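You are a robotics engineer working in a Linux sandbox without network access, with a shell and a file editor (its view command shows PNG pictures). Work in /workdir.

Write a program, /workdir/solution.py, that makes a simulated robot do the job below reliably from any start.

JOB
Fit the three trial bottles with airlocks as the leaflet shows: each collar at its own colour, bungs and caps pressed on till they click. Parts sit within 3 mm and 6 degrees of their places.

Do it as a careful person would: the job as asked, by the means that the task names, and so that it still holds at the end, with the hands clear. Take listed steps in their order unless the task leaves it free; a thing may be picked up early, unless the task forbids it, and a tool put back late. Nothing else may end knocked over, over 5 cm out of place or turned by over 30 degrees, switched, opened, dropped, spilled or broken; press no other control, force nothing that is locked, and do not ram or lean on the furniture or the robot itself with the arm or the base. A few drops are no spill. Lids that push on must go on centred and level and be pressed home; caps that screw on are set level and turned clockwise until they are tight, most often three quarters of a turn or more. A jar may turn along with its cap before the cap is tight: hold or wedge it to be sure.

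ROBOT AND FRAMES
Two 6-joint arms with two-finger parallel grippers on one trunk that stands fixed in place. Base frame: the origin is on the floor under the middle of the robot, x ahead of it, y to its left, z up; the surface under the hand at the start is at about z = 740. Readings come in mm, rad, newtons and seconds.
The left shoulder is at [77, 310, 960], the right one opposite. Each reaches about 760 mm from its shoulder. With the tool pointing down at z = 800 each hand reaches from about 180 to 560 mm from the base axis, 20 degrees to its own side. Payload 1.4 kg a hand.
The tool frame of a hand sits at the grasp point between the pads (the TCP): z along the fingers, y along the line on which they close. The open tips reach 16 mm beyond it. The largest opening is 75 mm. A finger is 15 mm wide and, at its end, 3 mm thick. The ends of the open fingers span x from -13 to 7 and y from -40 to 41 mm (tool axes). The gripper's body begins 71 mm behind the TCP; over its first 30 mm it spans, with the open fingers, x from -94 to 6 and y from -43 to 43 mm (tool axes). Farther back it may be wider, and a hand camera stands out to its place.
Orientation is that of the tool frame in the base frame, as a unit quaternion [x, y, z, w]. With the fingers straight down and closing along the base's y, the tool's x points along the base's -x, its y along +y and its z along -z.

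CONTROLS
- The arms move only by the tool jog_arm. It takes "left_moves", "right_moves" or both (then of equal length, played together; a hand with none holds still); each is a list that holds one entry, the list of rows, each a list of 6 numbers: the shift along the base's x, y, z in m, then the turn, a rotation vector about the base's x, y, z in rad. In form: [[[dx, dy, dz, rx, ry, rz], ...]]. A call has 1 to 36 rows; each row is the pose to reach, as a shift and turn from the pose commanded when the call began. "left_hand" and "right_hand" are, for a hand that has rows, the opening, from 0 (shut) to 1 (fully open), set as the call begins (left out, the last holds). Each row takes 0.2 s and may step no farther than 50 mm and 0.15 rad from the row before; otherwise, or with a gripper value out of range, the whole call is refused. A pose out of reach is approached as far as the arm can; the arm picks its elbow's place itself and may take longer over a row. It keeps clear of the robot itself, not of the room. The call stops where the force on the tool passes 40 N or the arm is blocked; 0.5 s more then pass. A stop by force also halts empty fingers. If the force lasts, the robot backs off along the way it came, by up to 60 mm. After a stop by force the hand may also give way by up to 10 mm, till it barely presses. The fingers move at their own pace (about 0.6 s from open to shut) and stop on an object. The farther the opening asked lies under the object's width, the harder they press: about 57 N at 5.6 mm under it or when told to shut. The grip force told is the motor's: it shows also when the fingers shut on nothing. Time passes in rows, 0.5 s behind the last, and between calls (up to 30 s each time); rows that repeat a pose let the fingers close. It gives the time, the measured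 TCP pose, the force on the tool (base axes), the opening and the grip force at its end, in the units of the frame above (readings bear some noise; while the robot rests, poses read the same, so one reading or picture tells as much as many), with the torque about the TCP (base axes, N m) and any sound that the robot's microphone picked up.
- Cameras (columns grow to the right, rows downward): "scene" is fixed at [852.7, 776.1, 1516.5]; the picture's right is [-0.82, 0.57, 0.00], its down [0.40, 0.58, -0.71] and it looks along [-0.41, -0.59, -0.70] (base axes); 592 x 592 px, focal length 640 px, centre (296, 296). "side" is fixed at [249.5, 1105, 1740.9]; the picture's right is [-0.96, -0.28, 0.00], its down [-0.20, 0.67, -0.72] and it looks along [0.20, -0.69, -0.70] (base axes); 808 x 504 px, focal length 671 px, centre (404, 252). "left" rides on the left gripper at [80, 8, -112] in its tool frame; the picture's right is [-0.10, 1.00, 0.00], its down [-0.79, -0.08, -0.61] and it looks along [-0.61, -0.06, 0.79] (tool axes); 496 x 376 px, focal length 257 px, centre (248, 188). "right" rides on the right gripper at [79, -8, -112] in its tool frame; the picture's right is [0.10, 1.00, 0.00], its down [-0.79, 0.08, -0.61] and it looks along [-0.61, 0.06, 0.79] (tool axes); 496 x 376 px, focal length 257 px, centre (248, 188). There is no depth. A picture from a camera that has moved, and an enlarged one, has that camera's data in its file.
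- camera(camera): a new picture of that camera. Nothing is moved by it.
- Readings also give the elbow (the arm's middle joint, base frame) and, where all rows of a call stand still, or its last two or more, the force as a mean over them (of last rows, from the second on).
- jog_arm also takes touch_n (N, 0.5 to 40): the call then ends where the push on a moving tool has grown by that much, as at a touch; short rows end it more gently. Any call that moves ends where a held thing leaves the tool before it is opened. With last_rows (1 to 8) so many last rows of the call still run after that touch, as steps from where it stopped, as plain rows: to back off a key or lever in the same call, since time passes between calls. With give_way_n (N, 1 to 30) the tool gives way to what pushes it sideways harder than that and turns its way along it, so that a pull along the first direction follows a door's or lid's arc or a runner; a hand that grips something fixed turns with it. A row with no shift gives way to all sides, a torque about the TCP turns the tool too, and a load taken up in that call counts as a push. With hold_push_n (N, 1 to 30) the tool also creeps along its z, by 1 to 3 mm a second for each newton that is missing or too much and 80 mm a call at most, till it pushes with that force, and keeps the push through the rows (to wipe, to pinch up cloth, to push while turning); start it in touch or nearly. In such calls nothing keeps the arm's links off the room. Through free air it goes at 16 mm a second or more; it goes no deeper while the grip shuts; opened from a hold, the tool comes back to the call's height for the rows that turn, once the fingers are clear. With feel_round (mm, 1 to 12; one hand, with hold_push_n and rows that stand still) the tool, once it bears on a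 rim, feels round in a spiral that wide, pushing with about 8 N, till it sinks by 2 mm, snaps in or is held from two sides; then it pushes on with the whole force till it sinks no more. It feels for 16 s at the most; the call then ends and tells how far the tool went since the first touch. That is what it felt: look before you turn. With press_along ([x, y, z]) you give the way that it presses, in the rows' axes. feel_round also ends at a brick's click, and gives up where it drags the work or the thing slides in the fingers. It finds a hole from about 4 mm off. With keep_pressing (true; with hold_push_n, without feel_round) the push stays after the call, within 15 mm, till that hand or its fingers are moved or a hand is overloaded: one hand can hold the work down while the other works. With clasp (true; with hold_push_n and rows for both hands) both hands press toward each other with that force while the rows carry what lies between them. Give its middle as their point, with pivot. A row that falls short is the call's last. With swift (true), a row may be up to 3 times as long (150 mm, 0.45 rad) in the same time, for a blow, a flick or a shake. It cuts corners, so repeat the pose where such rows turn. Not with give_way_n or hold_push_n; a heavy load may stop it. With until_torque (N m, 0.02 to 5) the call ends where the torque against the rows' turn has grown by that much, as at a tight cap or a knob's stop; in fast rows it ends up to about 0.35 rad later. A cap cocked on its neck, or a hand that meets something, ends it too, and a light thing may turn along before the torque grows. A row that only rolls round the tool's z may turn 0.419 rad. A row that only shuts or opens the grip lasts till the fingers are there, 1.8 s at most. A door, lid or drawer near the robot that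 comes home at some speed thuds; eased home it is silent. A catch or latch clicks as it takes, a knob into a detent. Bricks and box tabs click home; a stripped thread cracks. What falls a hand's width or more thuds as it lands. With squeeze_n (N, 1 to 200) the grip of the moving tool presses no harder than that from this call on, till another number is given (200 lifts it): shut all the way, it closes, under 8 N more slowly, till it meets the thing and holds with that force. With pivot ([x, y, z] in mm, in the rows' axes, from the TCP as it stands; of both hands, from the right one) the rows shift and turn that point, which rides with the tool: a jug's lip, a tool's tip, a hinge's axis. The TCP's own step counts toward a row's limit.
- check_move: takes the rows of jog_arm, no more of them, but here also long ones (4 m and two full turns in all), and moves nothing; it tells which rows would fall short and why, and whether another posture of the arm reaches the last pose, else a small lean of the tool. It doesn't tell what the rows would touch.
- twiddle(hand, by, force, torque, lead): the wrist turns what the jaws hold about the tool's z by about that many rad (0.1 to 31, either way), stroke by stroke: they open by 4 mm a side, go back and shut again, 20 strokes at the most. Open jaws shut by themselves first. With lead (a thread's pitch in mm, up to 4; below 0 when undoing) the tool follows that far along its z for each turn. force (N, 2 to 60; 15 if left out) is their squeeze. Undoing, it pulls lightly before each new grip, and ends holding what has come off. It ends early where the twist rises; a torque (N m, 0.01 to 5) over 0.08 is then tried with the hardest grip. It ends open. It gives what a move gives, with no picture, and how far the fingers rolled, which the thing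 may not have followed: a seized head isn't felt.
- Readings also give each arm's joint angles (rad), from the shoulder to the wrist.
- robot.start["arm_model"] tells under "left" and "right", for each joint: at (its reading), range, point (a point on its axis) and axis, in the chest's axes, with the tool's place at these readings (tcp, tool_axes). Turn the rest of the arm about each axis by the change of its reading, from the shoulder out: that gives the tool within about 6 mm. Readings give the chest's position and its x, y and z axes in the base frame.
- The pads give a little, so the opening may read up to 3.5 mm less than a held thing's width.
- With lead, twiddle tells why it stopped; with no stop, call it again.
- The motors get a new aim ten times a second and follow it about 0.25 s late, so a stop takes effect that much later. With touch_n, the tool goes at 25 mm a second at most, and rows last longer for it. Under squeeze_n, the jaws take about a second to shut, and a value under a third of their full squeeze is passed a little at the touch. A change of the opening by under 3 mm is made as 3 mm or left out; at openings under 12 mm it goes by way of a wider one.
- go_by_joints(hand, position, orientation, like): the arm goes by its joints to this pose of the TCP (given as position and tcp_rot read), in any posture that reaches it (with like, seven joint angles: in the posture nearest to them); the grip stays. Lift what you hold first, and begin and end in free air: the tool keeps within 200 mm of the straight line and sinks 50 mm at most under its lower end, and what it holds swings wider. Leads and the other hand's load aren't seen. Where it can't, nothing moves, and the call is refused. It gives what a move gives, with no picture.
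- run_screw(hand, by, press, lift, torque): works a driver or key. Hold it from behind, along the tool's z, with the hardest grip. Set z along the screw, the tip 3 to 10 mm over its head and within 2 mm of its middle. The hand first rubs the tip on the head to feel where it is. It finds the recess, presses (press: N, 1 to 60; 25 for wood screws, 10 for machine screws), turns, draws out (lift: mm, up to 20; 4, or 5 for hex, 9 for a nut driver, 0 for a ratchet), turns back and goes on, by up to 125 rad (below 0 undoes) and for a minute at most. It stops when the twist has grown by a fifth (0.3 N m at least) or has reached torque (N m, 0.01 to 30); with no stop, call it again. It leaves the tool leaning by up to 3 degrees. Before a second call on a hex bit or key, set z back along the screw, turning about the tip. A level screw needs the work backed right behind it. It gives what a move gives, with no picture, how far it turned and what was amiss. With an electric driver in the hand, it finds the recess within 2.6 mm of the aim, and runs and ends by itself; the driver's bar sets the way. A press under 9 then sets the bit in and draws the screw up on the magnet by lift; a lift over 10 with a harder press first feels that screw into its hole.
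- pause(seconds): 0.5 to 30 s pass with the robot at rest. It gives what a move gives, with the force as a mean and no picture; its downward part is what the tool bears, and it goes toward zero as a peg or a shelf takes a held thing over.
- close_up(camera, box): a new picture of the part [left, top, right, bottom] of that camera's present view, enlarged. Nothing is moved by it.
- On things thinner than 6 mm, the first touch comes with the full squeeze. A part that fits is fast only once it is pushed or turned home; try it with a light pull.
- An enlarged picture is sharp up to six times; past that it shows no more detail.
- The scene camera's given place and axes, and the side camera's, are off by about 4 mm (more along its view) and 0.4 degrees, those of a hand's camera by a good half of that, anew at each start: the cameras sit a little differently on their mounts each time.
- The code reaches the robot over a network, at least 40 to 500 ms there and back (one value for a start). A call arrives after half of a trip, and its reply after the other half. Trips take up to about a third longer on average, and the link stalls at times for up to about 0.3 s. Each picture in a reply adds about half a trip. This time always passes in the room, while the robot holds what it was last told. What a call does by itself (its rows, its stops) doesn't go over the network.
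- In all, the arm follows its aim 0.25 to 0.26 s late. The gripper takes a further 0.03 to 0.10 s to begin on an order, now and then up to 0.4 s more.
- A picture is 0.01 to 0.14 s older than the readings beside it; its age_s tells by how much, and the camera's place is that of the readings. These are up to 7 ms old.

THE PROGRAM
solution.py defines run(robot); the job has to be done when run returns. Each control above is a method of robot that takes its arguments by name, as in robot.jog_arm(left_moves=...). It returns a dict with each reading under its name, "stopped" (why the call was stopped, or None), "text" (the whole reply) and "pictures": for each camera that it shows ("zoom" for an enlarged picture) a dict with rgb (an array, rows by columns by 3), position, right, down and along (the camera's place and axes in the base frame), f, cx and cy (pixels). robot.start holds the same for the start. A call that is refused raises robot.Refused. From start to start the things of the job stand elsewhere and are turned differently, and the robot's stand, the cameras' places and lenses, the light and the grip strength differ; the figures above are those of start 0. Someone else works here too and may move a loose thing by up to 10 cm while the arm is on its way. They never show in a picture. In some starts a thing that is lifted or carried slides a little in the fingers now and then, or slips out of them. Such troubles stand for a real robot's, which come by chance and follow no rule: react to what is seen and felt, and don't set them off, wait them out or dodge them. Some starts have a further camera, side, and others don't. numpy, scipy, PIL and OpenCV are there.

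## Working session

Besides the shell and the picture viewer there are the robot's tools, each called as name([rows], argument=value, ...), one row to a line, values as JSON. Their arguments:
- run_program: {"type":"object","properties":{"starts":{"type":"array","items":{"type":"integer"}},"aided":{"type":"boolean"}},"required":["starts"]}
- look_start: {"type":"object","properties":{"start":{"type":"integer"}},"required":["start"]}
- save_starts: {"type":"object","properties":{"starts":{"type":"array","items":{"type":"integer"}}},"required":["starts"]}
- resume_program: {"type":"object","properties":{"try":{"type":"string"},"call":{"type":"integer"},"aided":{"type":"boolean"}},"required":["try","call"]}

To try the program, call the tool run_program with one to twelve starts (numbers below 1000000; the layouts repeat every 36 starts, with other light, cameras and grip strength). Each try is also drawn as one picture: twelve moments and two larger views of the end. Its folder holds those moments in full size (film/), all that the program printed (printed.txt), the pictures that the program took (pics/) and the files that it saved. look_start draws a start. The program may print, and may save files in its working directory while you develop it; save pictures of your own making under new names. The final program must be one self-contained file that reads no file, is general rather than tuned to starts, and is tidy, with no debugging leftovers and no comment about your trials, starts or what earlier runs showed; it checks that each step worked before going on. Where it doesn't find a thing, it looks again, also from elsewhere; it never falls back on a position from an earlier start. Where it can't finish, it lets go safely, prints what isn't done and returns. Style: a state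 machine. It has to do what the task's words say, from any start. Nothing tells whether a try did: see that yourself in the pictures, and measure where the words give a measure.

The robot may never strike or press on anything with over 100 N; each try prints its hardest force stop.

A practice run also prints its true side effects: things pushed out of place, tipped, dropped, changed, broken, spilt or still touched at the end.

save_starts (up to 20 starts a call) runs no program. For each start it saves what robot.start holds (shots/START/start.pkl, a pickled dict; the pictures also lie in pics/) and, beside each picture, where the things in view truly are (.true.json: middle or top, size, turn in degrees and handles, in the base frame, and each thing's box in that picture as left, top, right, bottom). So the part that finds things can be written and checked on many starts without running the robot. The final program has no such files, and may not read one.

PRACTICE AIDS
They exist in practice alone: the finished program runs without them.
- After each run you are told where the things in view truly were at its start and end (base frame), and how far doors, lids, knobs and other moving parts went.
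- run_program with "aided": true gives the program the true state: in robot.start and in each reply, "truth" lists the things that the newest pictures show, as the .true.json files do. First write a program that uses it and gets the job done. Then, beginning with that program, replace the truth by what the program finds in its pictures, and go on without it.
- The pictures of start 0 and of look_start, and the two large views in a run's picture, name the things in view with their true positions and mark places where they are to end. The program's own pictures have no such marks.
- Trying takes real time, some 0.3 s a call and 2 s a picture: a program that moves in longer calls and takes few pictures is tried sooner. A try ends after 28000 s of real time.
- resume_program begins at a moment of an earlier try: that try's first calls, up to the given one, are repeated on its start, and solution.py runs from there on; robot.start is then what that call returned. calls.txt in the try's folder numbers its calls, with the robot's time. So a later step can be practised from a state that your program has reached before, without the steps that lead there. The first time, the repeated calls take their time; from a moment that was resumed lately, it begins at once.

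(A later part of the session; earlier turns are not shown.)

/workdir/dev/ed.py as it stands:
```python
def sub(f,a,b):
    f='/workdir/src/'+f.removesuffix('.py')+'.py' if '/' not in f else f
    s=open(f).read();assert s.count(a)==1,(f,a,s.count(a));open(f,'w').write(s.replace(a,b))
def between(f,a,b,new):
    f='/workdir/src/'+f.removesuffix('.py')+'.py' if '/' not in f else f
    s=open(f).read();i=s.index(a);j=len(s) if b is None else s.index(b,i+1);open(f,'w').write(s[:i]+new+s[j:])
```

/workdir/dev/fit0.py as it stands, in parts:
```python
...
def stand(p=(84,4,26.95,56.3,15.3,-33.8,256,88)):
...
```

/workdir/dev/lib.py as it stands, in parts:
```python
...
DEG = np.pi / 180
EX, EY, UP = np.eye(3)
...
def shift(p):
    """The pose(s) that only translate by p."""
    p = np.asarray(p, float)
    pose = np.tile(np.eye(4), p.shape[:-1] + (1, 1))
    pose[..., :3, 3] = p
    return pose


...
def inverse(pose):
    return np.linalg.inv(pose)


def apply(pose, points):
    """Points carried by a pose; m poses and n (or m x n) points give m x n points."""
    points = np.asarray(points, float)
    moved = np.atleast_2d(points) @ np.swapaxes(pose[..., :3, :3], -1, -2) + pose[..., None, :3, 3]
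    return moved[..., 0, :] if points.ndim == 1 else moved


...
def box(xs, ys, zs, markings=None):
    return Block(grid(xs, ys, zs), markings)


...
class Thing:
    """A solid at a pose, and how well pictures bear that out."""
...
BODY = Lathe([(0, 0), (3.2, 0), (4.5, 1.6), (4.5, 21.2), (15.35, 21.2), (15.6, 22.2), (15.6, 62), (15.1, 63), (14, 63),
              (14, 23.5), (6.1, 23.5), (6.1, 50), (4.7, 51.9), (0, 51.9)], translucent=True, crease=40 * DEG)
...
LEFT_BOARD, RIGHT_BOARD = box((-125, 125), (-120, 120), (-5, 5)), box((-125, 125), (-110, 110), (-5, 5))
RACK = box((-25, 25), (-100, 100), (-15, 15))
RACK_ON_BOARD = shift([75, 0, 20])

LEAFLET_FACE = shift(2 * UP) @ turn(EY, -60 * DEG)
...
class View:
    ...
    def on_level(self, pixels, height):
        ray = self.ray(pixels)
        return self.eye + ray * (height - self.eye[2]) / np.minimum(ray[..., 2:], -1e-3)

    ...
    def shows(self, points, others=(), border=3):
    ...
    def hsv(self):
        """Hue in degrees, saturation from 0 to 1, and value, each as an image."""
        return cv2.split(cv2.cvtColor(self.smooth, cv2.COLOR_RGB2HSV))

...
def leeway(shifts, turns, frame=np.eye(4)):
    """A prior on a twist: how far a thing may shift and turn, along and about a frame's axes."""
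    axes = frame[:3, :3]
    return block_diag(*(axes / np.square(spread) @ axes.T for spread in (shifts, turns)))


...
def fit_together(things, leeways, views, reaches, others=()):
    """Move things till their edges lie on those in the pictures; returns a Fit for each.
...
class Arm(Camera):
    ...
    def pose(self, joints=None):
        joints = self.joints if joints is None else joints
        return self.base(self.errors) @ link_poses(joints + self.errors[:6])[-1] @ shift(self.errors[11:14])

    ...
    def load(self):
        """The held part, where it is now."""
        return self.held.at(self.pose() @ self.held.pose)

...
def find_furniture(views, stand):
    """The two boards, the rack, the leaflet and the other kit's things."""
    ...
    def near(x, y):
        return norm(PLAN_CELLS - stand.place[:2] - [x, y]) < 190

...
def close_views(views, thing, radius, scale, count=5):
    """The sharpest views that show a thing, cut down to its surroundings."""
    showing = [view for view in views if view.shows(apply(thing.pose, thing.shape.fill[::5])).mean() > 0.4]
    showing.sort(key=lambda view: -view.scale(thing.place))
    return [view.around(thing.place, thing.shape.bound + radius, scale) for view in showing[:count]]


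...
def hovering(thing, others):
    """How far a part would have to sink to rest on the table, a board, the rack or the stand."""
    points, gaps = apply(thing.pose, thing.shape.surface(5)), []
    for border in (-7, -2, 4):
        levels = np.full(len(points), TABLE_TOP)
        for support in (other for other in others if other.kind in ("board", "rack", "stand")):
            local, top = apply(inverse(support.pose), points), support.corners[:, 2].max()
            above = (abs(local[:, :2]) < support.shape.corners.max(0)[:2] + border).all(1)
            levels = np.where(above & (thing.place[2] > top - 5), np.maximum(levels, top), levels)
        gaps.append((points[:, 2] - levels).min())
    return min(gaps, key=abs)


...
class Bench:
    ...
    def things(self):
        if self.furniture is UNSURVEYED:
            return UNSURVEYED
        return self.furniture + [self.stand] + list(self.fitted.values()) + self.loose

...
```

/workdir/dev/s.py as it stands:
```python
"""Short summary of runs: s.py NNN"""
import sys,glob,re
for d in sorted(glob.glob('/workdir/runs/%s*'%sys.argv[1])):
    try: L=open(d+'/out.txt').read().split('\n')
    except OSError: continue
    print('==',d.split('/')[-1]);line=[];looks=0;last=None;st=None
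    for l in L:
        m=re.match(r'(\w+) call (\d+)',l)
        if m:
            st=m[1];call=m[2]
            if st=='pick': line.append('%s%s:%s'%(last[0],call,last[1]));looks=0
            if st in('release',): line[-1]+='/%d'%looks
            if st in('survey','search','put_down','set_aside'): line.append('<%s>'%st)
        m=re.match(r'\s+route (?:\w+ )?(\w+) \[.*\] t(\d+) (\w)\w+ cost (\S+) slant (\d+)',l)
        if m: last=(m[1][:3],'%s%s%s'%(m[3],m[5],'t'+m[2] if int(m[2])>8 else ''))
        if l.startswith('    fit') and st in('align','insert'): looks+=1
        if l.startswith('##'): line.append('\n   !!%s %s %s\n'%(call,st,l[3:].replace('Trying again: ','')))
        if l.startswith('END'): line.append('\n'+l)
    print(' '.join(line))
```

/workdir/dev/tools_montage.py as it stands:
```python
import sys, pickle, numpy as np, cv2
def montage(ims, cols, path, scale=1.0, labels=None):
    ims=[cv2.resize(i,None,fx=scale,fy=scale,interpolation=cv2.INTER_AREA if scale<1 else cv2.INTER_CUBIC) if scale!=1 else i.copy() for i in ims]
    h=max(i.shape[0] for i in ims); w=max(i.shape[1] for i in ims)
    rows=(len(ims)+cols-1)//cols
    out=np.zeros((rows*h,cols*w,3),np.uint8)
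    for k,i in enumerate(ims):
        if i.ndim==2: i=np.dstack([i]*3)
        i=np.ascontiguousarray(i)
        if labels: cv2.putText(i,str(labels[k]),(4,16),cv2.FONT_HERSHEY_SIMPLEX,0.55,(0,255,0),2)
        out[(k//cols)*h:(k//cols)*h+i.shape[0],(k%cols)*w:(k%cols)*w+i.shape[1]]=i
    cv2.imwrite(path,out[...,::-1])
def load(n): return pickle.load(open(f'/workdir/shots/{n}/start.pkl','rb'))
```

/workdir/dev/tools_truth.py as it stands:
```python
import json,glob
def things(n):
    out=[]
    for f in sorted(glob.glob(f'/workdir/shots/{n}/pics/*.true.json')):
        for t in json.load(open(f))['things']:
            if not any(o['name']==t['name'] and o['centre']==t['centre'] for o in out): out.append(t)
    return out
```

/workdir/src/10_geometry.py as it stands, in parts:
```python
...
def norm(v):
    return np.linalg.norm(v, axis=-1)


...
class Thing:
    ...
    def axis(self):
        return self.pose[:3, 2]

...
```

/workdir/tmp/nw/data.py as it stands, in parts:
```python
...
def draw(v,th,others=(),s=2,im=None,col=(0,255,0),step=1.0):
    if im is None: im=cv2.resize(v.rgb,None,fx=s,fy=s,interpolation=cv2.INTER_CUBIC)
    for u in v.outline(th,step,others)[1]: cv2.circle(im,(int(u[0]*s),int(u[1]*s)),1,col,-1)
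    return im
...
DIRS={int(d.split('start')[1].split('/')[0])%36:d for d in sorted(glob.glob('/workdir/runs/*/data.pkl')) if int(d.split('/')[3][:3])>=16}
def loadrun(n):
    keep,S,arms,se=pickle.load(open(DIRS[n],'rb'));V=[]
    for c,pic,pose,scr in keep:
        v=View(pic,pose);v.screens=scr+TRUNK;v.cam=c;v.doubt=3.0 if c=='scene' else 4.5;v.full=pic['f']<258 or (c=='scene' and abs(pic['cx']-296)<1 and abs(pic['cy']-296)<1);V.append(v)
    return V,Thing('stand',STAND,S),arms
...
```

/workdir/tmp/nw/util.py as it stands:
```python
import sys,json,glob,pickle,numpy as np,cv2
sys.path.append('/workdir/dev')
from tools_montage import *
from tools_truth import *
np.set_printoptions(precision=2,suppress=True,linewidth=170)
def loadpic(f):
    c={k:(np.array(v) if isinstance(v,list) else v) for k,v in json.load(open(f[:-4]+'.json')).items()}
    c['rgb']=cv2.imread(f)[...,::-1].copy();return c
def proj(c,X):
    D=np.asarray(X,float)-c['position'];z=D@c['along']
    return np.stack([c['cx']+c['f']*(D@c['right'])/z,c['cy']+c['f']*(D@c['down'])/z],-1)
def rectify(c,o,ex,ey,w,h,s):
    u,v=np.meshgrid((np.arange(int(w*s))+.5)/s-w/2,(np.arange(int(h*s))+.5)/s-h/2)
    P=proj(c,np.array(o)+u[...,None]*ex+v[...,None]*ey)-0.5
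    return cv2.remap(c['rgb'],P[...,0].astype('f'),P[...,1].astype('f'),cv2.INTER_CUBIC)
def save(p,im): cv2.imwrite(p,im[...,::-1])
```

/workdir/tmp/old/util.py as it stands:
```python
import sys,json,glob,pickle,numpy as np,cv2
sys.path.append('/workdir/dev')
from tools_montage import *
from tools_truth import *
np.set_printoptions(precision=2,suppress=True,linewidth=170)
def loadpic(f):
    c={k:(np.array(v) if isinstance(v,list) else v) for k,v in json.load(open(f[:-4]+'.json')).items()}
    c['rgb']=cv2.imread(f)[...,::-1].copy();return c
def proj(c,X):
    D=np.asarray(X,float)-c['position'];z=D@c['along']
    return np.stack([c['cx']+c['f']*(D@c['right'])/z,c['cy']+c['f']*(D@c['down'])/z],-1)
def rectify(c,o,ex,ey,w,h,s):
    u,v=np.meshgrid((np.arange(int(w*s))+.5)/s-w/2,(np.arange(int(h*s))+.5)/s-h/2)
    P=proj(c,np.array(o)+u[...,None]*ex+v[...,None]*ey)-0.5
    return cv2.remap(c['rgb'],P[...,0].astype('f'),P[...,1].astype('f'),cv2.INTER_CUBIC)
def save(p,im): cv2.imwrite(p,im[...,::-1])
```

```bash
cd /workdir/dev; python3 s.py 045; grep -n "found\|route body\|^##" ../runs/045_start116/out.txt | tail -40 | cut -c1-400
```

```text
== 045_start115
<survey> bot84:l35/4 bot112:l35/5 bot145:l45/4 col173:l11/4 col201:l11/4 col229:l23/4 bun257:l11/4 bun297:l11/5 bun339:l23/4 bod378:r45/5 bod411:r54/4 bod446:r53/4 bel476:l23/4 bel515:l35/3 bel550:r45 <put_down> bel568:l23/3 cap605:l11/4 cap646:r45t18/4 cap689:l23/4 
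END fitted 18 hitches 0 real=1608 cpu=256
== 045_start116
<survey> bot81:l129t89 <put_down> bot99:l65t91/4 bot131:l135t90 <put_down> bot152:l65t89/4 bot183:l105t90 
   !!183 pick the bottle is not in the grip.
 <search> bot207:l119t89 
   !!212 carry the bottle sits badly in the grip.
 <set_aside> <put_down> <survey> bot264:l96t91 <put_down> bot285:l65t91/5 col318:l0/5 col347:l11/5 col378:l0/5 bun407:l0/3 bun443:l11/3 bun480:l11/5 bod523:l35/4 bod557:r45/4 
   !!583 choose no body is in reach.
 <survey> 
   !!624 choose no body is in reach.
 <survey> 
   !!662 choose no body is in reach.
 <survey> 
   !!700 choose no body was found.
 <survey> 
   !!737 choose no body is in reach.
 <survey> 
   !!773 choose no body is in reach.
 <survey> 
   !!812 choose no body was found.
 <survey> 
   !!849 choose no body was found.
 <survey> 
   !!887 choose no body was found.
 
   !!887 finish Not done: the body at the green label.
 
   !!887 finish Not done: the bell at the red label.
 
   !!887 finish Not done: the bell at the yellow label.
 
   !!887 finish Not done: the bell at the green label.
 
   !!887 finish Not done: the cap at the red label.
 
   !!887 finish Not done: the cap at the yellow label.
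 
   !!887 finish Not done: the cap at the green label.
 
END fitted 11 hitches 9 real=1847 cpu=371
== 045_start119
<survey> bot82:l23 
   !!82 pick the bottle slipped out of the grip.
 <search> bot100:l23/4 bot130:l35/4 bot158:l90t92 <put_down> bot180:l65t90/5 col212:l0/4 col242:l11/5 col273:l23/4 bun305:l11/4 bun345:l11/3 bun382:l23/4 bod429:l23/4 bod464:r35/4 bod503:l35/5 bel542:l35/3 bel571:r35/6 bel616:r45/3 cap649:l11/4 cap690:l35/4 cap736:l35/3 
END fitted 18 hitches 0 real=1691 cpu=277
== 045_start121
<survey> bot80:l11/6 bot114:l105t89 <put_down> bot131:l54t91/4 bot159:l117t89 <put_down> bot176:l54t91/5 
   !!204 approach the green collar is not where it was.
 <search> col219:l0/4 col248:l0/4 col277:l23/4 bun305:l0/3 bun343:l11/3 bun382:l77t61 <put_down> bun399:l35t61/3 bod436:l23/5 bod475:r23/4 bod512:r35/4 bel551:r104t88 <put_down> 
   !!564 approach the bell is not where it was.
 <search> bel596:r78t89/4 bel633:r54t88/5 bel673:l89t88 <put_down> bel690:l54t88/3 cap721:l11/3 cap757:l23/4 cap802:r35/4 
END fitted 18 hitches 0 real=2051 cpu=445
== 045_start122
<survey> bot80:l11/4 bot110:l23/4 bot140:l118t89 <put_down> bot162:l65t92/5 col193:l11/4 col222:l0/4 col250:l23/5 bun281:l11/4 bun322:l11/4 bun362:l45t61/3 bod399:l11/4 bod434:l23/5 bod472:l35/5 bel512:l35/5 bel545:r65t88/6 bel587:r11 <put_down> bel605:l23/4 cap642:l23/6 cap686:l23/4 cap724:l23/4 
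END fitted 18 hitches 0 real=1764 cpu=316
== 045_start123
<survey> bot82:l11/5 bot115:l23/4 bot143:l23/4 col172:l0/4 col200:l11/4 col228:l23/5 bun263:l0/4 bun300:l11/3 bun335:l23/4 bod374:r35/5 bod414:r35/6 bod454:l45t89/8 bel497:l11/4 bel528:r129t88 <put_down> bel551:r64t89/5 bel590:r109t88 <put_down> bel613:r65t89/3 cap644:r35t26/4 cap684:l23/3 cap722:l35/5 
END fitted 18 hitches 0 real=1985 cpu=399
3:    found 31 bottle [718 609 766] t90 0.63; bottle [687 503 766] t90 0.58; red collar [471 509 755] t0 0.59; yellow collar [485 380 755] t0 0.64; green collar [548 547 755] t0 0.64; bell [411  28 753] t0 0.58; bung [406 536 762] t0 0.55; bung [385 459 762] t0 0.56; bung [381 367 762] t0 0.57; bell [ 429 -156  763] t0 0.65; bell [645 -75 751] t85 0.67; body [ 456 -226  771] t0 0.37; body [ 505 -1
105:## Trying again: the bottle is not in the grip.
108:    found 6 bottle [653 250 766] t90 0.58
123:## Trying again: the bottle sits badly in the grip.
131:    found 29 red collar [469 509 755] t0 0.67; yellow collar [482 381 755] t0 0.64; green collar [541 547 755] t0 0.64; bell [411  28 753] t0 0.57; bung [403 537 762] t0 0.56; bung [381 461 762] t0 0.55; bung [377 369 762] t0 0.58; bell [ 429 -156  763] t1 0.64; bell [645 -74 751] t93 0.61; body [ 456 -226  772] t0 0.35; body [ 505 -126  782] t0 0.29; cap [422 -29 756] t2 0.68; cap [ 424 -100 
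387:    route body [ 505.  -126.   781.5] t0 left cost 4.7 slant 36 tilt 36 back 67 trim [0. 0. 0.] -> ('body', 'red')
390:    route body [ 505.  -126.   781.5] t0 left cost 7.0 slant 35 tilt 35 back 67 trim [-2.8  2.9 -0.8] -> ('body', 'red')
416:    route body [ 455.8 -225.8  771.5] t0 right cost 5.3 slant 45 tilt 44 back 67 trim [0. 0. 0.] -> ('body', 'yellow')
419:    route body [ 455.8 -225.8  771.5] t0 right cost 5.6 slant 45 tilt 45 back 67 trim [-4.3  0.1 -2. ] -> ('body', 'yellow')
445:## Trying again: no body is in reach.
448:    found 29 bell [411  27 753] t0 0.54; bell [ 430 -156  763] t1 0.63; bell [646 -73 752] t92 0.66; cap [423 -30 756] t0 0.73; cap [ 425 -101  757] t2 0.74; cap [ 353 -107  746] t2 0.66; body [729 744 757] t92 0.20
450:## Trying again: no body is in reach.
453:    found 29 bell [410  28 753] t0 0.57; bell [ 430 -155  763] t1 0.62; bell [645 -75 751] t86 0.63; cap [422 -29 756] t1 0.73; cap [ 423 -100  757] t3 0.71; cap [ 352 -105  746] t1 0.71; body [728 742 757] t92 0.24
455:## Trying again: no body is in reach.
458:    found 29 bell [411  28 753] t0 0.57; bell [ 430 -156  763] t0 0.63; bell [644 -75 751] t86 0.63; cap [422 -29 756] t0 0.67; cap [423 -99 757] t3 0.70; cap [ 353 -106  746] t0 0.68
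460:## Trying again: no body was found.
463:    found 28 bell [410  27 753] t0 0.59; bell [ 429 -156  763] t1 0.64; bell [645 -73 751] t93 0.61; cap [424 -29 756] t2 0.70; cap [ 425 -101  757] t3 0.73; cap [ 353 -106  747] t3 0.73; body [728 741 757] t92 0.28
465:## Trying again: no body is in reach.
468:    found 27 bell [410  29 753] t0 0.57; bell [ 428 -156  763] t0 0.70; bell [644 -72 751] t94 0.68; cap [422 -29 757] t3 0.70; cap [422 -99 757] t4 0.74; cap [ 351 -105  746] t1 0.68; body [731 738 757] t92 0.30
470:## Trying again: no body is in reach.
473:    found 29 bell [411  28 753] t0 0.59; bell [ 430 -155  763] t0 0.68; bell [646 -75 751] t86 0.66; cap [422 -29 756] t2 0.69; cap [ 424 -101  757] t3 0.70; cap [ 353 -106  746] t2 0.72
475:## Trying again: no body was found.
478:    found 29 bell [410  28 753] t0 0.58; bell [ 428 -156  763] t1 0.64; bell [646 -75 751] t85 0.67; cap [424 -29 756] t2 0.72; cap [ 424 -100  757] t3 0.74; cap [ 353 -107  747] t3 0.75
480:## Trying again: no body was found.
483:    found 30 bell [410  27 753] t0 0.59; bell [ 429 -156  763] t0 0.67; bell [645 -74 751] t86 0.66; cap [424 -29 756] t1 0.76; cap [425 -98 756] t0 0.75; cap [ 353 -107  746] t1 0.66
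485:## Trying again: no body was found.
488:## Not done: the body at the green label.
489:## Not done: the bell at the red label.
490:## Not done: the bell at the yellow label.
491:## Not done: the bell at the green label.
492:## Not done: the cap at the red label.
493:## Not done: the cap at the yellow label.
494:## Not done: the cap at the green label.
```

View /workdir/runs/045_start116/film.png

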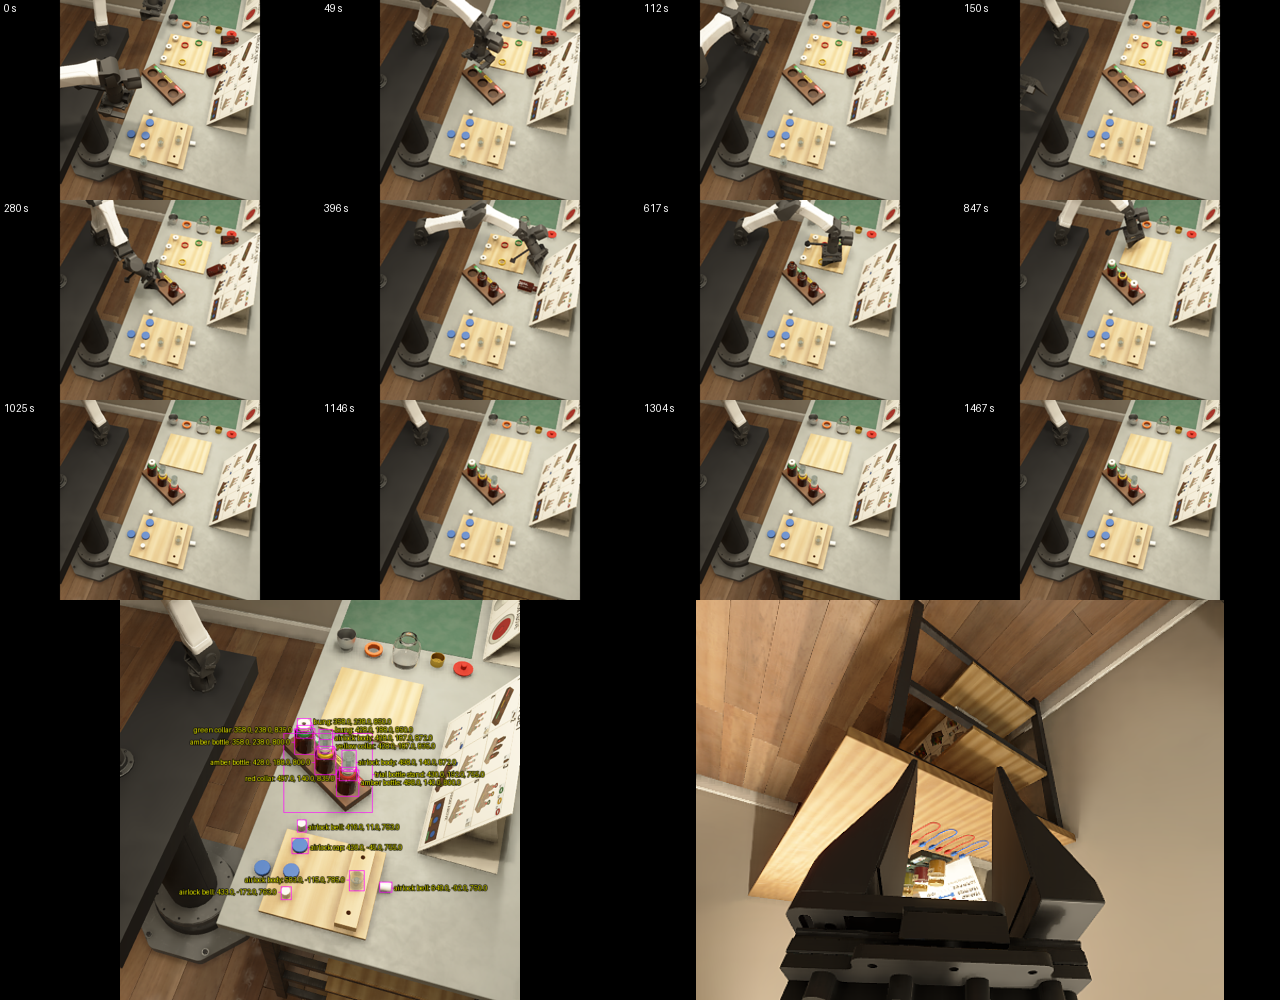

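```bash
cd /workdir/dev; cat util.py | head -30; ls ../shots | wc -l; python3 - <<'X'
from util import *
for n in range(36):
    try: T=things(n)
    except Exception as e: print(n,e);continue
    print(n,[(t['name'].split()[-1][:4],round(t['centre'][2]),round(t['tilt'])) for t in T if 'body' in t['name'] or ('bell' in t['name'] and t['centre'][2]>766) or ('bottle' in t['name'] and 'stand' not in t['name'] and 768<t['centre'][2]<799)or ('cap' in t['name'] and t['centre'][2]>758)])
X
ls -d ../runs/*_start8 ../runs/*_start44 ../runs/*_start9 ../runs/*_start3 ../runs/*_start21
```

```text
import sys,json,glob,pickle,numpy as np,cv2
sys.path.insert(0,'/workdir/dev')
from tools_montage import *
from tools_truth import *
np.set_printoptions(precision=2,suppress=True,linewidth=170)
def loadpic(f):
    c={k:(np.array(v) if isinstance(v,list) else v) for k,v in json.load(open(f[:-4]+'.json')).items()}
    c['rgb']=cv2.imread(f)[...,::-1].copy();return c
def proj(c,X):
    D=np.asarray(X,float)-c['position'];z=D@c['along']
    return np.stack([c['cx']+c['f']*(D@c['right'])/z,c['cy']+c['f']*(D@c['down'])/z],-1)
def rectify(c,o,ex,ey,w,h,s):
    u,v=np.meshgrid((np.arange(int(w*s))+.5)/s-w/2,(np.arange(int(h*s))+.5)/s-h/2)
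    P=proj(c,np.array(o)+u[...,None]*ex+v[...,None]*ey)-0.5
    return cv2.remap(c['rgb'],P[...,0].astype('f'),P[...,1].astype('f'),cv2.INTER_CUBIC)
def save(p,im): cv2.imwrite(p,im[...,::-1])
36
0 [('body', 771, 0), ('body', 771, 0), ('body', 781, 0)]
1 [('body', 781, 0), ('body', 758, 67), ('body', 765, 90)]
2 [('body', 771, 0), ('bott', 790, 0), ('body', 756, 90), ('bott', 777, 74), ('body', 771, 0)]
3 [('body', 771, 0), ('body', 781, 0), ('body', 771, 0)]
4 [('bott', 790, 0), ('body', 771, 0), ('body', 781, 0), ('body', 755, 90)]
5 [('body', 781, 0), ('body', 771, 0), ('body', 771, 0)]
6 [('body', 771, 0), ('body', 755, 90), ('body', 781, 0)]
7 [('body', 781, 0), ('body', 771, 0), ('body', 771, 0)]
8 [('body', 785, 0), ('body', 781, 0), ('bott', 791, 46), ('body', 771, 0)]
9 [('body', 781, 0), ('bott', 790, 0), ('body', 766, 90), ('bott', 783, 65), ('body', 781, 0)]
10 [('body', 771, 0), ('body', 781, 0), ('body', 771, 0)]
11 [('body', 771, 0), ('body', 771, 0), ('body', 781, 0)]
12 [('body', 781, 0), ('body', 756, 90), ('body', 781, 0)]
13 [('body', 781, 0), ('body', 771, 0), ('body', 781, 0)]
14 [('body', 781, 0), ('body', 771, 0), ('body', 771, 0)]
15 [('body', 771, 0), ('body', 771, 0), ('body', 766, 90)]
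16 [('bott', 790, 0), ('body', 756, 90), ('body', 755, 90), ('body', 771, 0)]
17 [('body', 781, 0), ('body', 781, 0), ('body', 771, 0)]
18 [('bott', 790, 0), ('body', 770, 56), ('body', 781, 0), ('body', 771, 0)]
19 [('body', 756, 90), ('body', 781, 0), ('body', 756, 90)]
20 [('body', 771, 0), ('body', 771, 0), ('body', 771, 0)]
21 [('bott', 790, 0), ('body', 755, 90), ('body', 781, 0), ('bott', 790, 0), ('body', 781, 0)]
22 [('body', 771, 0), ('body', 771, 0), ('body', 781, 0)]
23 [('body', 771, 0), ('body', 781, 0), ('body', 771, 0)]
24 [('body', 771, 0), ('body', 771, 0), ('body', 765, 90)]
25 [('body', 781, 0), ('bott', 790, 0), ('body', 771, 0), ('body', 756, 90)]
26 [('body', 755, 90), ('bott', 790, 0), ('body', 756, 90), ('body', 771, 0)]
27 [('body', 765, 90), ('body', 771, 0), ('body', 771, 0)]
28 [('body', 755, 90), ('body', 771, 0), ('body', 771, 0)]
29 [('body', 755, 90), ('body', 765, 90), ('body', 781, 0)]
30 [('body', 771, 0), ('bott', 790, 0), ('body', 765, 90), ('body', 781, 0)]
31 [('body', 781, 0), ('body', 755, 90), ('bott', 782, 67), ('body', 771, 0)]
32 [('bott', 790, 0), ('body', 765, 90), ('body', 771, 0), ('body', 771, 0)]
33 [('body', 771, 0), ('body', 771, 0), ('bott', 785, 62), ('body', 781, 0)]
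34 [('body', 781, 0), ('bott', 790, 0), ('body', 771, 0), ('body', 771, 0)]
35 [('body', 755, 90), ('body', 771, 0), ('bott', 793, 9), ('body', 781, 0)]
../runs/010_start8
../runs/011_start21
../runs/016_start21
../runs/029_start3
../runs/029_start9
../runs/030_start21
../runs/030_start3
../runs/030_start9
../runs/031_start21
../runs/031_start8
../runs/031_start9ls: cannot access '../runs/*_start44': No such file or directory
```

```bash
cd /workdir/dev; tail -5 ../runs/031_start8/out.txt | cut -c1-200; python3 s.py 031 | cut -c1-700; python3 - <<'X'
from data import *
V,S,_=loadrun(8);F=pickle.load(open('/workdir/tmp/furn8.pkl','rb'));T=things(8)
d=S.place-[t for t in T if 'stand' in t['name']][0]['centre']
b=[t for t in T if 'body' in t['name']][0];print(b,d)
th=Thing('body',BODY,shift(np.array(b['centre'])+d));print(apply(inverse(F[2].pose),th.place),F[2].place)
ims=[]
for v in close_views(V,th,90,3,6):
    im=draw(v,th,step=3);im=draw(v,F[2],im=im,col=(255,0,255),step=4);ims.append(cv2.resize(im,None,fx=440/max(im.shape),fy=440/max(im.shape)))
    ims.append(cv2.resize(v.rgb,None,fx=440/max(v.rgb.shape),fy=440/max(v.rgb.shape),interpolation=cv2.INTER_CUBIC))
montage(ims[:8],4,'/workdir/tmp/m.jpg',1)
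X
```

```text
    jog 812 l [499.8 146.4 958.3] lag [-2.  -0.6  2.1] F [-0.4  0.4 -3.5] w 18.5 0.0
check call 812 t=1638 real=1910 cpu=445
choose call 812 t=1638 real=1910 cpu=445
finish call 812 t=1638 real=1910 cpu=445
END fitted 18 hitches 0 real=1911 cpu=445
== 031_start12
<survey> bot82:l23/5 bot111:l35/4 bot137:l45/4 col165:l11/4 col193:l23/4 col221:l23/4 bun247:l11/3 bun278:l11/3 bun314:l23/3 bod350:l11/5 bod388:l35/6 bod425:r137t90 
   !!425 pick the body is not in the grip.
 <search> bod442:l135t89 
   !!446 carry the body sits badly in the grip.
 <set_aside> <put_down> <survey> bod516:l118t179 <put_down> bod533:l54t89/5 bel570:l23/3 bel601:l23/5 bel633:l85t87 
   !!637 carry the bell sits badly in the grip.
 <set_aside> 
   !!638 carry the bell sits badly in the grip.
 <set_aside> 
   !!639 carry the bell sits badly in the grip.
 <set_aside> 
   !!640 carry the bell sits badly in the grip.
 <set_aside> 
   !!641 carry the bell sits badly in the grip.
 <set_aside> 
   !!642 carry the bell sits badly in the grip.
 <set_aside> 
   !!643 carry the bell sits badly in the grip.
 <set_aside> 
   !!644 carry the bell sits badly in the grip.
 <set_aside> 
   !!645 carry the bell sits badly in the grip.
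 <set_aside> 
   !!646 carry the bell sits badly in the grip.
 <set_aside> 
   !!647 carry the bell sits badly in the grip.
 <set_aside> 
   !!648 carry the bell sits badly in the grip.
 
   !!649 finish Not done: the bell at the red label.
 
   !!649 finish Not done: the cap at the red label.
 
   !!649 finish Not done: the cap at the yellow label.
 
   !!649 finish Not done: the cap at the green label.
 
END fitted 14 hitches 12 real=1509 cpu=326
== 031_start21
<survey> bot82:l23/4 bot108:l45/5 bot137:l45/5 col165:l11/5 col195:l23/5 col225:l35/4 bun251:l11/5 bun294:l23/3 bun329:l65t60/3 bod363:r35/5 bod402:r45/8 bod445:r123t89 <put_down> bod461:l65t90/4 bel490:r35/3 bel520:r45/5 bel557:r35 <put_down> bel574:l45/4 cap606:l24t31/3 cap646:l23/5 cap694:l35/13 
END fitted 18 hitches 0 real=1607 cpu=336
== 031_start25
<survey> bot81:l35/4 bot107:l45 
   !!107 pick the bottle could not be lifted.
 <set_aside> 
   !!112 set_aside the bottle slipped out of the grip.
 <search> <survey> bot164:l127t89 <put_down> bot189:r78t90/4 
   !!211 choose no bottle is in reach.
 <survey> 
   !!251 choose no bottle is in reach.
 <survey> 
   !!290 choose no bottle is in reach.
 <survey> 
   !!328 choose no bottle is in reach.
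 <survey> 
   !!367 choose no bottle is in reach.
 <survey> 
   !!405 choose no bottle is in reach.
 <survey> 
   !!444 choose no bottle is in reach.
 <survey> 
   !!482 choose no bottle is in reach.
 <survey> 
   !!520 choose no bottle is in reach.
 
   !!520 finish Not done: the bottle at the red label.
 
   !!520 finish Not done: the red collar at the red label.
 
   !!520 finish Not done: the yellow collar at the yellow label.
 
   !!520 finish Not done: the green collar at the green label.
 
   !!520 finish Not done: the bung at the red label.
 
   !!520 finish Not done: the bung at the yellow label.
 
   !!520 finish Not done: the bung at the green label.
 
   !!520 finish Not done: the body at the red label.
 
   !!520 finish Not done: the body at the yellow label.
 
   !!520 finish Not done: the body at the green label.
 
   !!520 finish Not done: the bell at the red label.
 
   !!520 finish Not done: the bell at the yellow label.
 
   !!520 finish Not done: the bell at the green label.
 
   !!520 finish Not done: the cap at the red label.
 
   !!520 finish Not done: the cap at the yellow label.
 
   !!520 finish Not done: the cap at the green label.
 
END fitted 2 hitches 9 real=1016 cpu=280
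== 031_start31
<survey> bot80:l11/4 bot106:l23/4 bot134:l105t66 <put_down> bot150:l65t91/4 col176:l11/4 col202:l23/4 col227:l35/4 bun253:l23/4 bun287:l36t62/4 bun324:l53t62 
   !!330 carry the bung sits badly in the grip.
 <set_aside> <put_down> bun342:l23t62 <put_down> bun357:l35/3 bod391:r35/4 bod422:r133t88 
   !!422 pick the body slipped out of the grip.
 <search> 
   !!437 approach the body can't be gripped.
 <survey> 
   !!480 approach the body can't be gripped.
 <survey> bod531:r131t88 <put_down> bod551:l65t90/4 bod584:l80t76 
   !!584 pick the hand was stopped before the body.
 
   !!589 approach the body is not where it was.
 <search> <survey> bod646:l45/5 bel679:r35/5 bel711:r45/4 bel739:r118t86 <put_down> bel755:l65t88/4 cap790:r23/6 cap838:l35/4 
   !!860 press the cap did not click.
 
   !!876 press the cap is not in its seat.
 <search> <survey> cap939:r45 
   !!947 align the body for the cap is not where it was.
 <set_aside> <put_down> <survey> cap1004:r45 
   !!1012 align the body for the cap is not where it was.
 <set_aside> <put_down> <survey> cap1065:l35 
   !!1075 align the body for the cap is not where it was.
 <set_aside> <put_down> <survey> cap1129:l23 
   !!1139 align the body for the cap is not where it was.
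 <set_aside> <put_down> <survey> cap1196:l35 
   !!1204 align the body for the cap is not where it was.
 <set_aside> <put_down> 
   !!1211 put_down regripping gets no further.
 <survey> cap1257:l23 
   !!1265 align the body for the cap is not where it was.
 <set_aside> <put_down> 
   !!1276 finish Not done: the cap at the red label.
 
   !!1276 finish Not done: the cap at the yellow label.
 
END fitted 16 hitches 9 real=2457 cpu=556
== 031_start8
<survey> bot82:l129t89 <put_down> bot103:l65t90/5 bot138:l136t89 <put_down> bot154:l65t90/6 
   !!182 approach the bottle is not where it was.
 <search> <survey> 
   !!231 approach the bottle is not where it was.
 <search> bot246:l90t43 <put_down> bot265:l65t92/7 col308:l0/4 col334:l11/4 col361:l23/4 bun387:l0/3 bun420:l11/4 bun455:l11/3 bod487:l35/4 bod515:r45/5 bod554:l54/5 bel591:l11/3 bel620:l35/3 bel649:r123t87 <put_down> bel669:r90t87/4 cap706:l11/3 cap742:l11/3 cap780:l23/4 
END fitted 18 hitches 0 real=1911 cpu=445
== 031_start9
<survey> bot79:l35/3 bot102:l105t66 <put_down> bot117:l65t91/4 bot143:l131t89 <put_down> bot163:l65t92/5 col194:l0/4 col220:l0/6 col252:l23/4 bun279:l11/5 bun320:l65t61/4 bun355:l117t119 
   !!360 carry the bung sits badly in the grip.
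 <set_aside> <put_down> bun372:l65t91/3 bod405:l23/10 bod455:r45/4 bod492:l65t87/4 bel527:r35/4 bel566:r130t87 <put_down> bel587:r78t85/4 bel625:l90t90 <put_down> bel642:l65t89/3 cap672:l11/5 cap714:l23/3 cap750:r35/3 
END fitted 18 hitches 0 real=1861 cpu=463
{'name': 'airlock body', 'centre': [583.0, -115.0, 785.0], 'size': [32.0, 32.0, 63.0], 'yaw': -138.0, 'tilt': 0, 'foot_top_z': [754.0, 817.0]} [-7.49 17.39  0.  ]
[-12.32  13.76  19.93] [ 587.96 -111.26  765.07]
```

View /workdir/tmp/m.jpg

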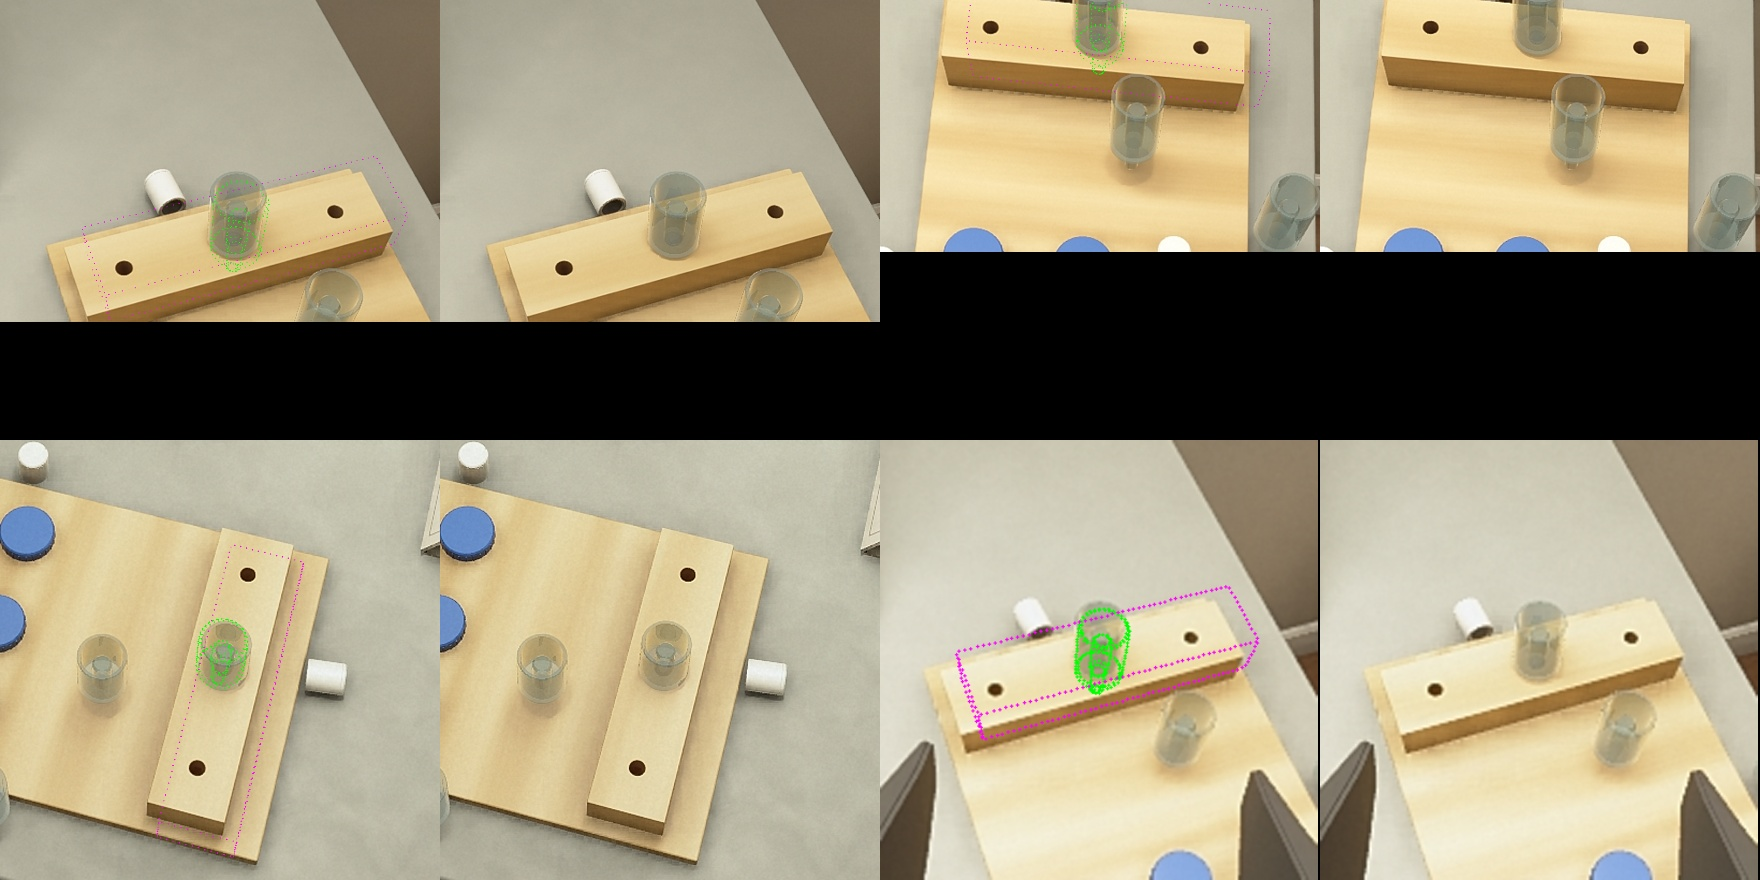

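```bash
cd /workdir/dev; ls ../runs/045_start116 | head; grep -n "data.pkl" drive.py | cut -c1-250; python3 - <<'X'
from data import *
import os
for n in (8,1,10,12):
    V,S,_=loadrun(n);F=find_furniture(V,S) if n==8 else pickle.load(open('/workdir/tmp/furn%d.pkl'%n,'rb'))
    if n==8: pickle.dump(F,open('/workdir/tmp/furn8.pkl','wb'))
    R=F[2];near=[v for v in V if v.cam!='scene' and v.shows(R.corners).mean()>0.45];print(n,DIRS[n],len(near))
    for h in (22,24,25,26,28,30):
        g=Thing('rack',box((-25,25),(-100,100),(-h/2,h/2)),R.pose@shift((h/2-15)*UP))
        Fs=fit_together([g,F[1]],[leeway((5,5,.1),(1e-4,1e-4,DEG)),leeway((5,5,.1),(1e-4,1e-4,DEG))],near,(4,3,2,1.5,1,.7),[]);print('  ',h,'%.3f %.3f'%(Fs[0].match,Fs[1].match),apply(inverse(Fs[1].thing.pose),Fs[0].thing.place))
    for v in near[:4]:
        m=(v.hsv[2]<90).astype('uint8');k,l,st,c=cv2.connectedComponentsWithStats(m)
        P=[apply(inverse(R.pose),v.on_level(c[i],775)) for i in range(1,k) if st[i,4]>8]
        print('    holes',[p[:2].round(1).tolist() for p in P if abs(p[0])<20 and abs(p[1])<100])
X
```

```text
calls.txt
ck
data.pkl
film
film.png
jogs.pkl
out.txt
ov
pics
printed.txt
100:        if len(V)>15 and not os.path.exists('data.pkl'):
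101:            pickle.dump(([('scene' if v.size[0]==592 else 'hand',v.picture,v.pose,v.screens[4:]) for v in V],job.bench.stand.pose,{a.name:(a.errors,a.sightings,a.mount) for a in job.rig.arms},job.rig.scene.errors),open('data.pkl','wb'))
8 /workdir/runs/045_start116/data.pkl 5
   22 0.566 0.792 [78.39  0.2  16.1 ]
   24 0.646 0.799 [76.72  0.04 17.11]
   25 0.797 0.801 [75.84 -0.31 17.63]
   26 0.822 0.887 [75.49 -0.23 18.11]
   28 0.682 0.892 [74.05  0.12 18.95]
   30 0.492 0.876 [74.46  0.15 19.99]
    holes [[1.6, 73.6], [3.8, -66.6]]
    holes []
    holes [[4.1, -70.3], [3.0, 71.0]]
    holes [[3.0, 71.0]]
1 /workdir/runs/039_start37/data.pkl 5
   22 0.605 0.656 [78.24  0.87 16.05]
   24 0.645 0.758 [76.58  0.65 17.06]
   25 0.822 0.704 [75.8   0.61 17.54]
   26 0.846 0.730 [75.47  0.32 18.04]
   28 0.738 0.763 [74.23  0.14 18.99]
   30 0.646 0.774 [72.5   0.09 19.98]
    holes [[-2.3, 66.9], [0.5, -3.2], [0.6, -73.9]]
    holes [[0.8, 68.0], [0.7, -2.5]]
    holes [[-0.8, -76.0], [-0.4, -5.2], [-0.1, 65.5]]
    holes [[0.1, 65.5]]
10 /workdir/runs/040_start46/data.pkl 5
   22 0.611 0.704 [78.01 -0.27 16.09]
   24 0.792 0.716 [76.25  0.58 17.14]
   25 0.893 0.722 [75.54  0.33 17.59]
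   26 0.919 0.768 [75.22 -0.02 18.05]
   28 0.717 0.699 [74.38 -0.14 18.98]
   30 0.565 0.660 [77.6  -0.07 19.99]
    holes [[-8.4, -80.2]]
    holes [[-9.9, 60.0], [-9.5, -10.0], [-9.0, -80.1]]
    holes []
    holes [[-11.1, -80.2], [-10.9, -10.2], [-10.8, 59.8]]
12 /workdir/runs/037_start48/data.pkl 5
   22 0.522 0.588 [78.15  1.47 16.06]
   24 0.667 0.702 [76.41  0.76 17.09]
   25 0.733 0.633 [75.69  0.58 17.58]
   26 0.751 0.694 [75.23  0.54 18.04]
   28 0.607 0.699 [73.7   0.29 18.99]
   30 0.497 0.672 [76.88  0.27 20.01]
    holes []
    holes []
    holes [[-3.6, -55.1], [-3.6, 15.5]]
    holes [[-4.3, 14.9], [-4.4, 85.2]]
```

```bash
cd /workdir/dev; cat > e.py <<'X'
from ed import *
sub('20_shapes','''RACK = box((-25, 25), (-100, 100), (-15, 15))
RACK_ON_BOARD = shift([75, 0, 20])
''','''RACK = box((-25, 25), (-100, 100), (-13, 13))
RACK_ON_BOARD = shift([75, 0, 18])
RACK_HOLES = np.array([(0, -70), (0, 0), (0, 70)])
''')
sub('50_finding','''    """How far a part would have to sink to rest on the table, a board, the rack or the stand."""
''','''    """How far a part would have to sink to rest on the table, a board, the stand, or on or in the rack."""
''')
sub('50_finding','''            levels = np.where(above &''','''            if support.shape is RACK and thing.shape is BODY and thing.axis[2] > 0.95:
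                above &= norm(local[:, None, :2] - RACK_HOLES).min(1) > 13
            levels = np.where(above &''')
X
python3 e.py; python3 build.py; rm ../tmp/furn8.pkl; timeout 500 python3 t_parts.py 8 | cut -c1-500; grep -n "class Thing" -A48 ../src/10_geometry.py | head -70; sed -n 95,135p ../runs/045_start116/out.txt | cut -c1-200
```

```text
8 82.6s [42] 18
   bott 0.63; bott 0.59; red  0.59; yell 0.63; gree 0.64; bell 0.58; bung 0.56; bung 0.56; bung 0.57 ?[381. 368. 763.] 0; bell 0.65; bell 0.69; body 0.38; body 0.30; cap 0.72; cap 0.72 ?[ 422. -100.  756.] 1; cap 0.73 ?[ 352. -107.  746.] 1; bott 0.24 ![ 1. -5. 10.] 92/46; body 0.19 ?[ 349. -113.  771.] 13
   MISSED [('body', array([575.51, -97.61, 785.  ]), 0)]
288:class Thing:
289-    """A solid at a pose, and how well pictures bear that out."""
290-    kind: str
291-    shape: object
292-    pose: np.ndarray
293-    score: float = 1.0
294-
295-    @property
296-    def place(self):
297-        return self.pose[:3, 3]
298-
299-    @property
300-    def axis(self):
301-        return self.pose[:3, 2]
302-
303-    @property
304-    def corners(self):
305-        return apply(self.pose, self.shape.corners)
306-
307-    def at(self, pose):
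308-        return Thing(self.kind, self.shape, pose, self.score)
309-
310-    def edges(self, eye, step):
311-        points, tangents = self.shape.edges(apply(inverse(self.pose), eye), step)
312-        return apply(self.pose, points), tangents @ self.pose[:3, :3].T
313-
314-    def hides(self, points, eye):
315-        local = inverse(self.pose)
316-        return self.shape.hides(apply(local, points), apply(local, eye))
317-
318-    def distance(self, points):
319-        return self.shape.distance((points - self.place) @ self.pose[:3, :3])
320-
321-
322-def clearance(centres, radii, obstacles, enough=30.0):
323-    """For each set of balls, its least distance from the obstacles, counted up to `enough`."""
324-    flat, reach = centres.reshape(-1, 3), np.broadcast_to(radii, centres.shape[:-1]).ravel()
325-    gaps = np.full(len(flat), enough)
326-    lows, highs = (flat - reach[:, None] - enough).T, (flat + reach[:, None] + enough).T
327-    for thing in obstacles:
328-        corners, near = thing.corners, np.arange(len(flat))
329-        for k in (2, 1, 0):
330-            near = near[(lows[k, near] < corners[:, k].max()) & (highs[k, near] > corners[:, k].min())]
331-        if len(near):
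332-            gaps[near] = np.minimum(gaps[near], thing.distance(flat[near]) - reach[near])
333-    return gaps.reshape(centres.shape[:-1]).min(-1, initial=enough)
    fit 183 v2 bottle m0.28/1275 d [ 1.5 -2.6 -4.4  0.8 -1.2 -3.3]
    route bottle [676.5 341.8 795.6] t90 left cost 23.1 slant 105 tilt 46 back 87 trim [-1.5  2.6  0. ] -> [ -0.   -1.    0.  574.9 389.5 775.9]
pick call 183 t=384 real=521 cpu=138
    jog 184 l [639.6 360.4 829.6] lag [ 2.6 -1.4  1.3] F [-11.8  -4.2   1. ] w 63.8 0.0
    jog 185 l [641.5 361.3 830.3] lag [ 0.1 -1.3  0.2] F [-12.1  -3.5   1.6] w 63.8 0.1
    jog 186 l [644.4 361.6 835.4] lag [-1.9 -2.1 -0.4] F [-8.6 -2.6 -0.1] w 63.8 0.1
    jog 187 l [677.3 341.1 796.3] lag [-0.9  0.8 -3.9] F [-14.8  -2.9   2.4] w 63.8 0.0
    jog 188 l [678.3 342.3 797.2] lag [-1.7 -0.5 -1.6] F [-12.5  -3.4   1.8] w 63.8 0.1
    jog 189 l [677.6 342.4 796.7] lag [-1.  -0.6 -1.1] F [4.5 1.7 0.3] w 0.0 44.1
    jog 190 l [677.7 342.5 797.1] lag [-1.1 -0.7 -1.5] F [-0.1  0.2 -0.7] w 63.0 0.0
## Trying again: the bottle is not in the grip.
recover call 190 t=398 real=531 cpu=138
search call 191 t=400 real=533 cpu=138
    found 6 bottle [653 250 766] t90 0.58
choose call 199 t=409 real=542 cpu=141
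    route bottle [653.  249.8 765.9] t90 left cost 26.5 slant 119 tilt 29 back 87 trim [0. 0. 0.] -> [ -0.   -1.    0.  574.9 389.5 775.9]
approach call 199 t=409 real=554 cpu=151
    fit 203 v2 bottle m0.56/1268 d [-0.3 -2.   1.1  9.5 -1.7  0.4]
    fit 207 v2 bottle m0.52/1255 d [ 0.7 -1.5  1.4 10.1 -1.   0. ]
    route bottle [653.  249.8 766.5] t89 left cost 26.7 slant 119 tilt 31 back 87 trim [-0.5  3.5 -1.9] -> [ -0.   -1.    0.  574.9 389.5 775.9]
pick call 207 t=430 real=572 cpu=154
    jog 208 l [617.1 258.  819.5] lag [ 2.7  0.7 -2.6] F [-11.    1.6  -0.2] w 63.0 0.0
    jog 209 l [646.8 251.  773.7] lag [-3.1  0.7 -3.6] F [-13.7   2.1   1.7] w 63.0 0.1
    jog 210 l [647.6 251.9 775.5] lag [-2.5 -0.8 -2.5] F [-11.7   1.1   1.5] w 63.0 0.1
    jog 211 l [648.3 250.4 776.8] lag [-3.3  0.8 -3.8] F [ 7.1 -0.8  3.7] w 50.4 28.1
    jog 212 l [649.9 250.2 822.2] lag [-0.9  0.2  4.3] F [-1.2  0.1 -4.9] w 50.4 28.2
carry call 212 t=441 real=579 cpu=154
    regard 213 bottle d [ 0.8  0.1  1.1 -0.2  1.7 -0.2]
## Trying again: the bottle sits badly in the grip.
recover call 213 t=441 real=580 cpu=154
set_aside call 213 t=441 real=580 cpu=154
carry call 214 t=444 real=584 cpu=155
    regard 215 bottle d [ 1.5 -0.3  4.1  0.  -0.7  0. ]
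put_down call 217 t=449 real=590 cpu=155
recover call 222 t=458 real=598 cpu=155
survey call 222 t=458 real=598 cpu=155
    found 29 red collar [469 509 755] t0 0.67; yellow collar [482 381 755] t0 0.64; green collar [541 547 755] t0 0.64; bell [411  28 753] t0 0.57; bung [403 537 762] t0 0.56; bung [381 461 762] t0 0.
choose call 260 t=498 real=648 cpu=169
    route bottle [543.9 265.1 766.1] t90 left cost 25.6 slant 90 tilt 0 back 75 trim [0. 0. 0.] -> [ -0.   -1.    0.  574.9 389.5 775.9]
approach call 260 t=498 real=663 cpu=180
    fit 264 v2 bottle m0.49/1446 d [ 4.2  0.3 -3.5  8.6  1.1  0.8]
```

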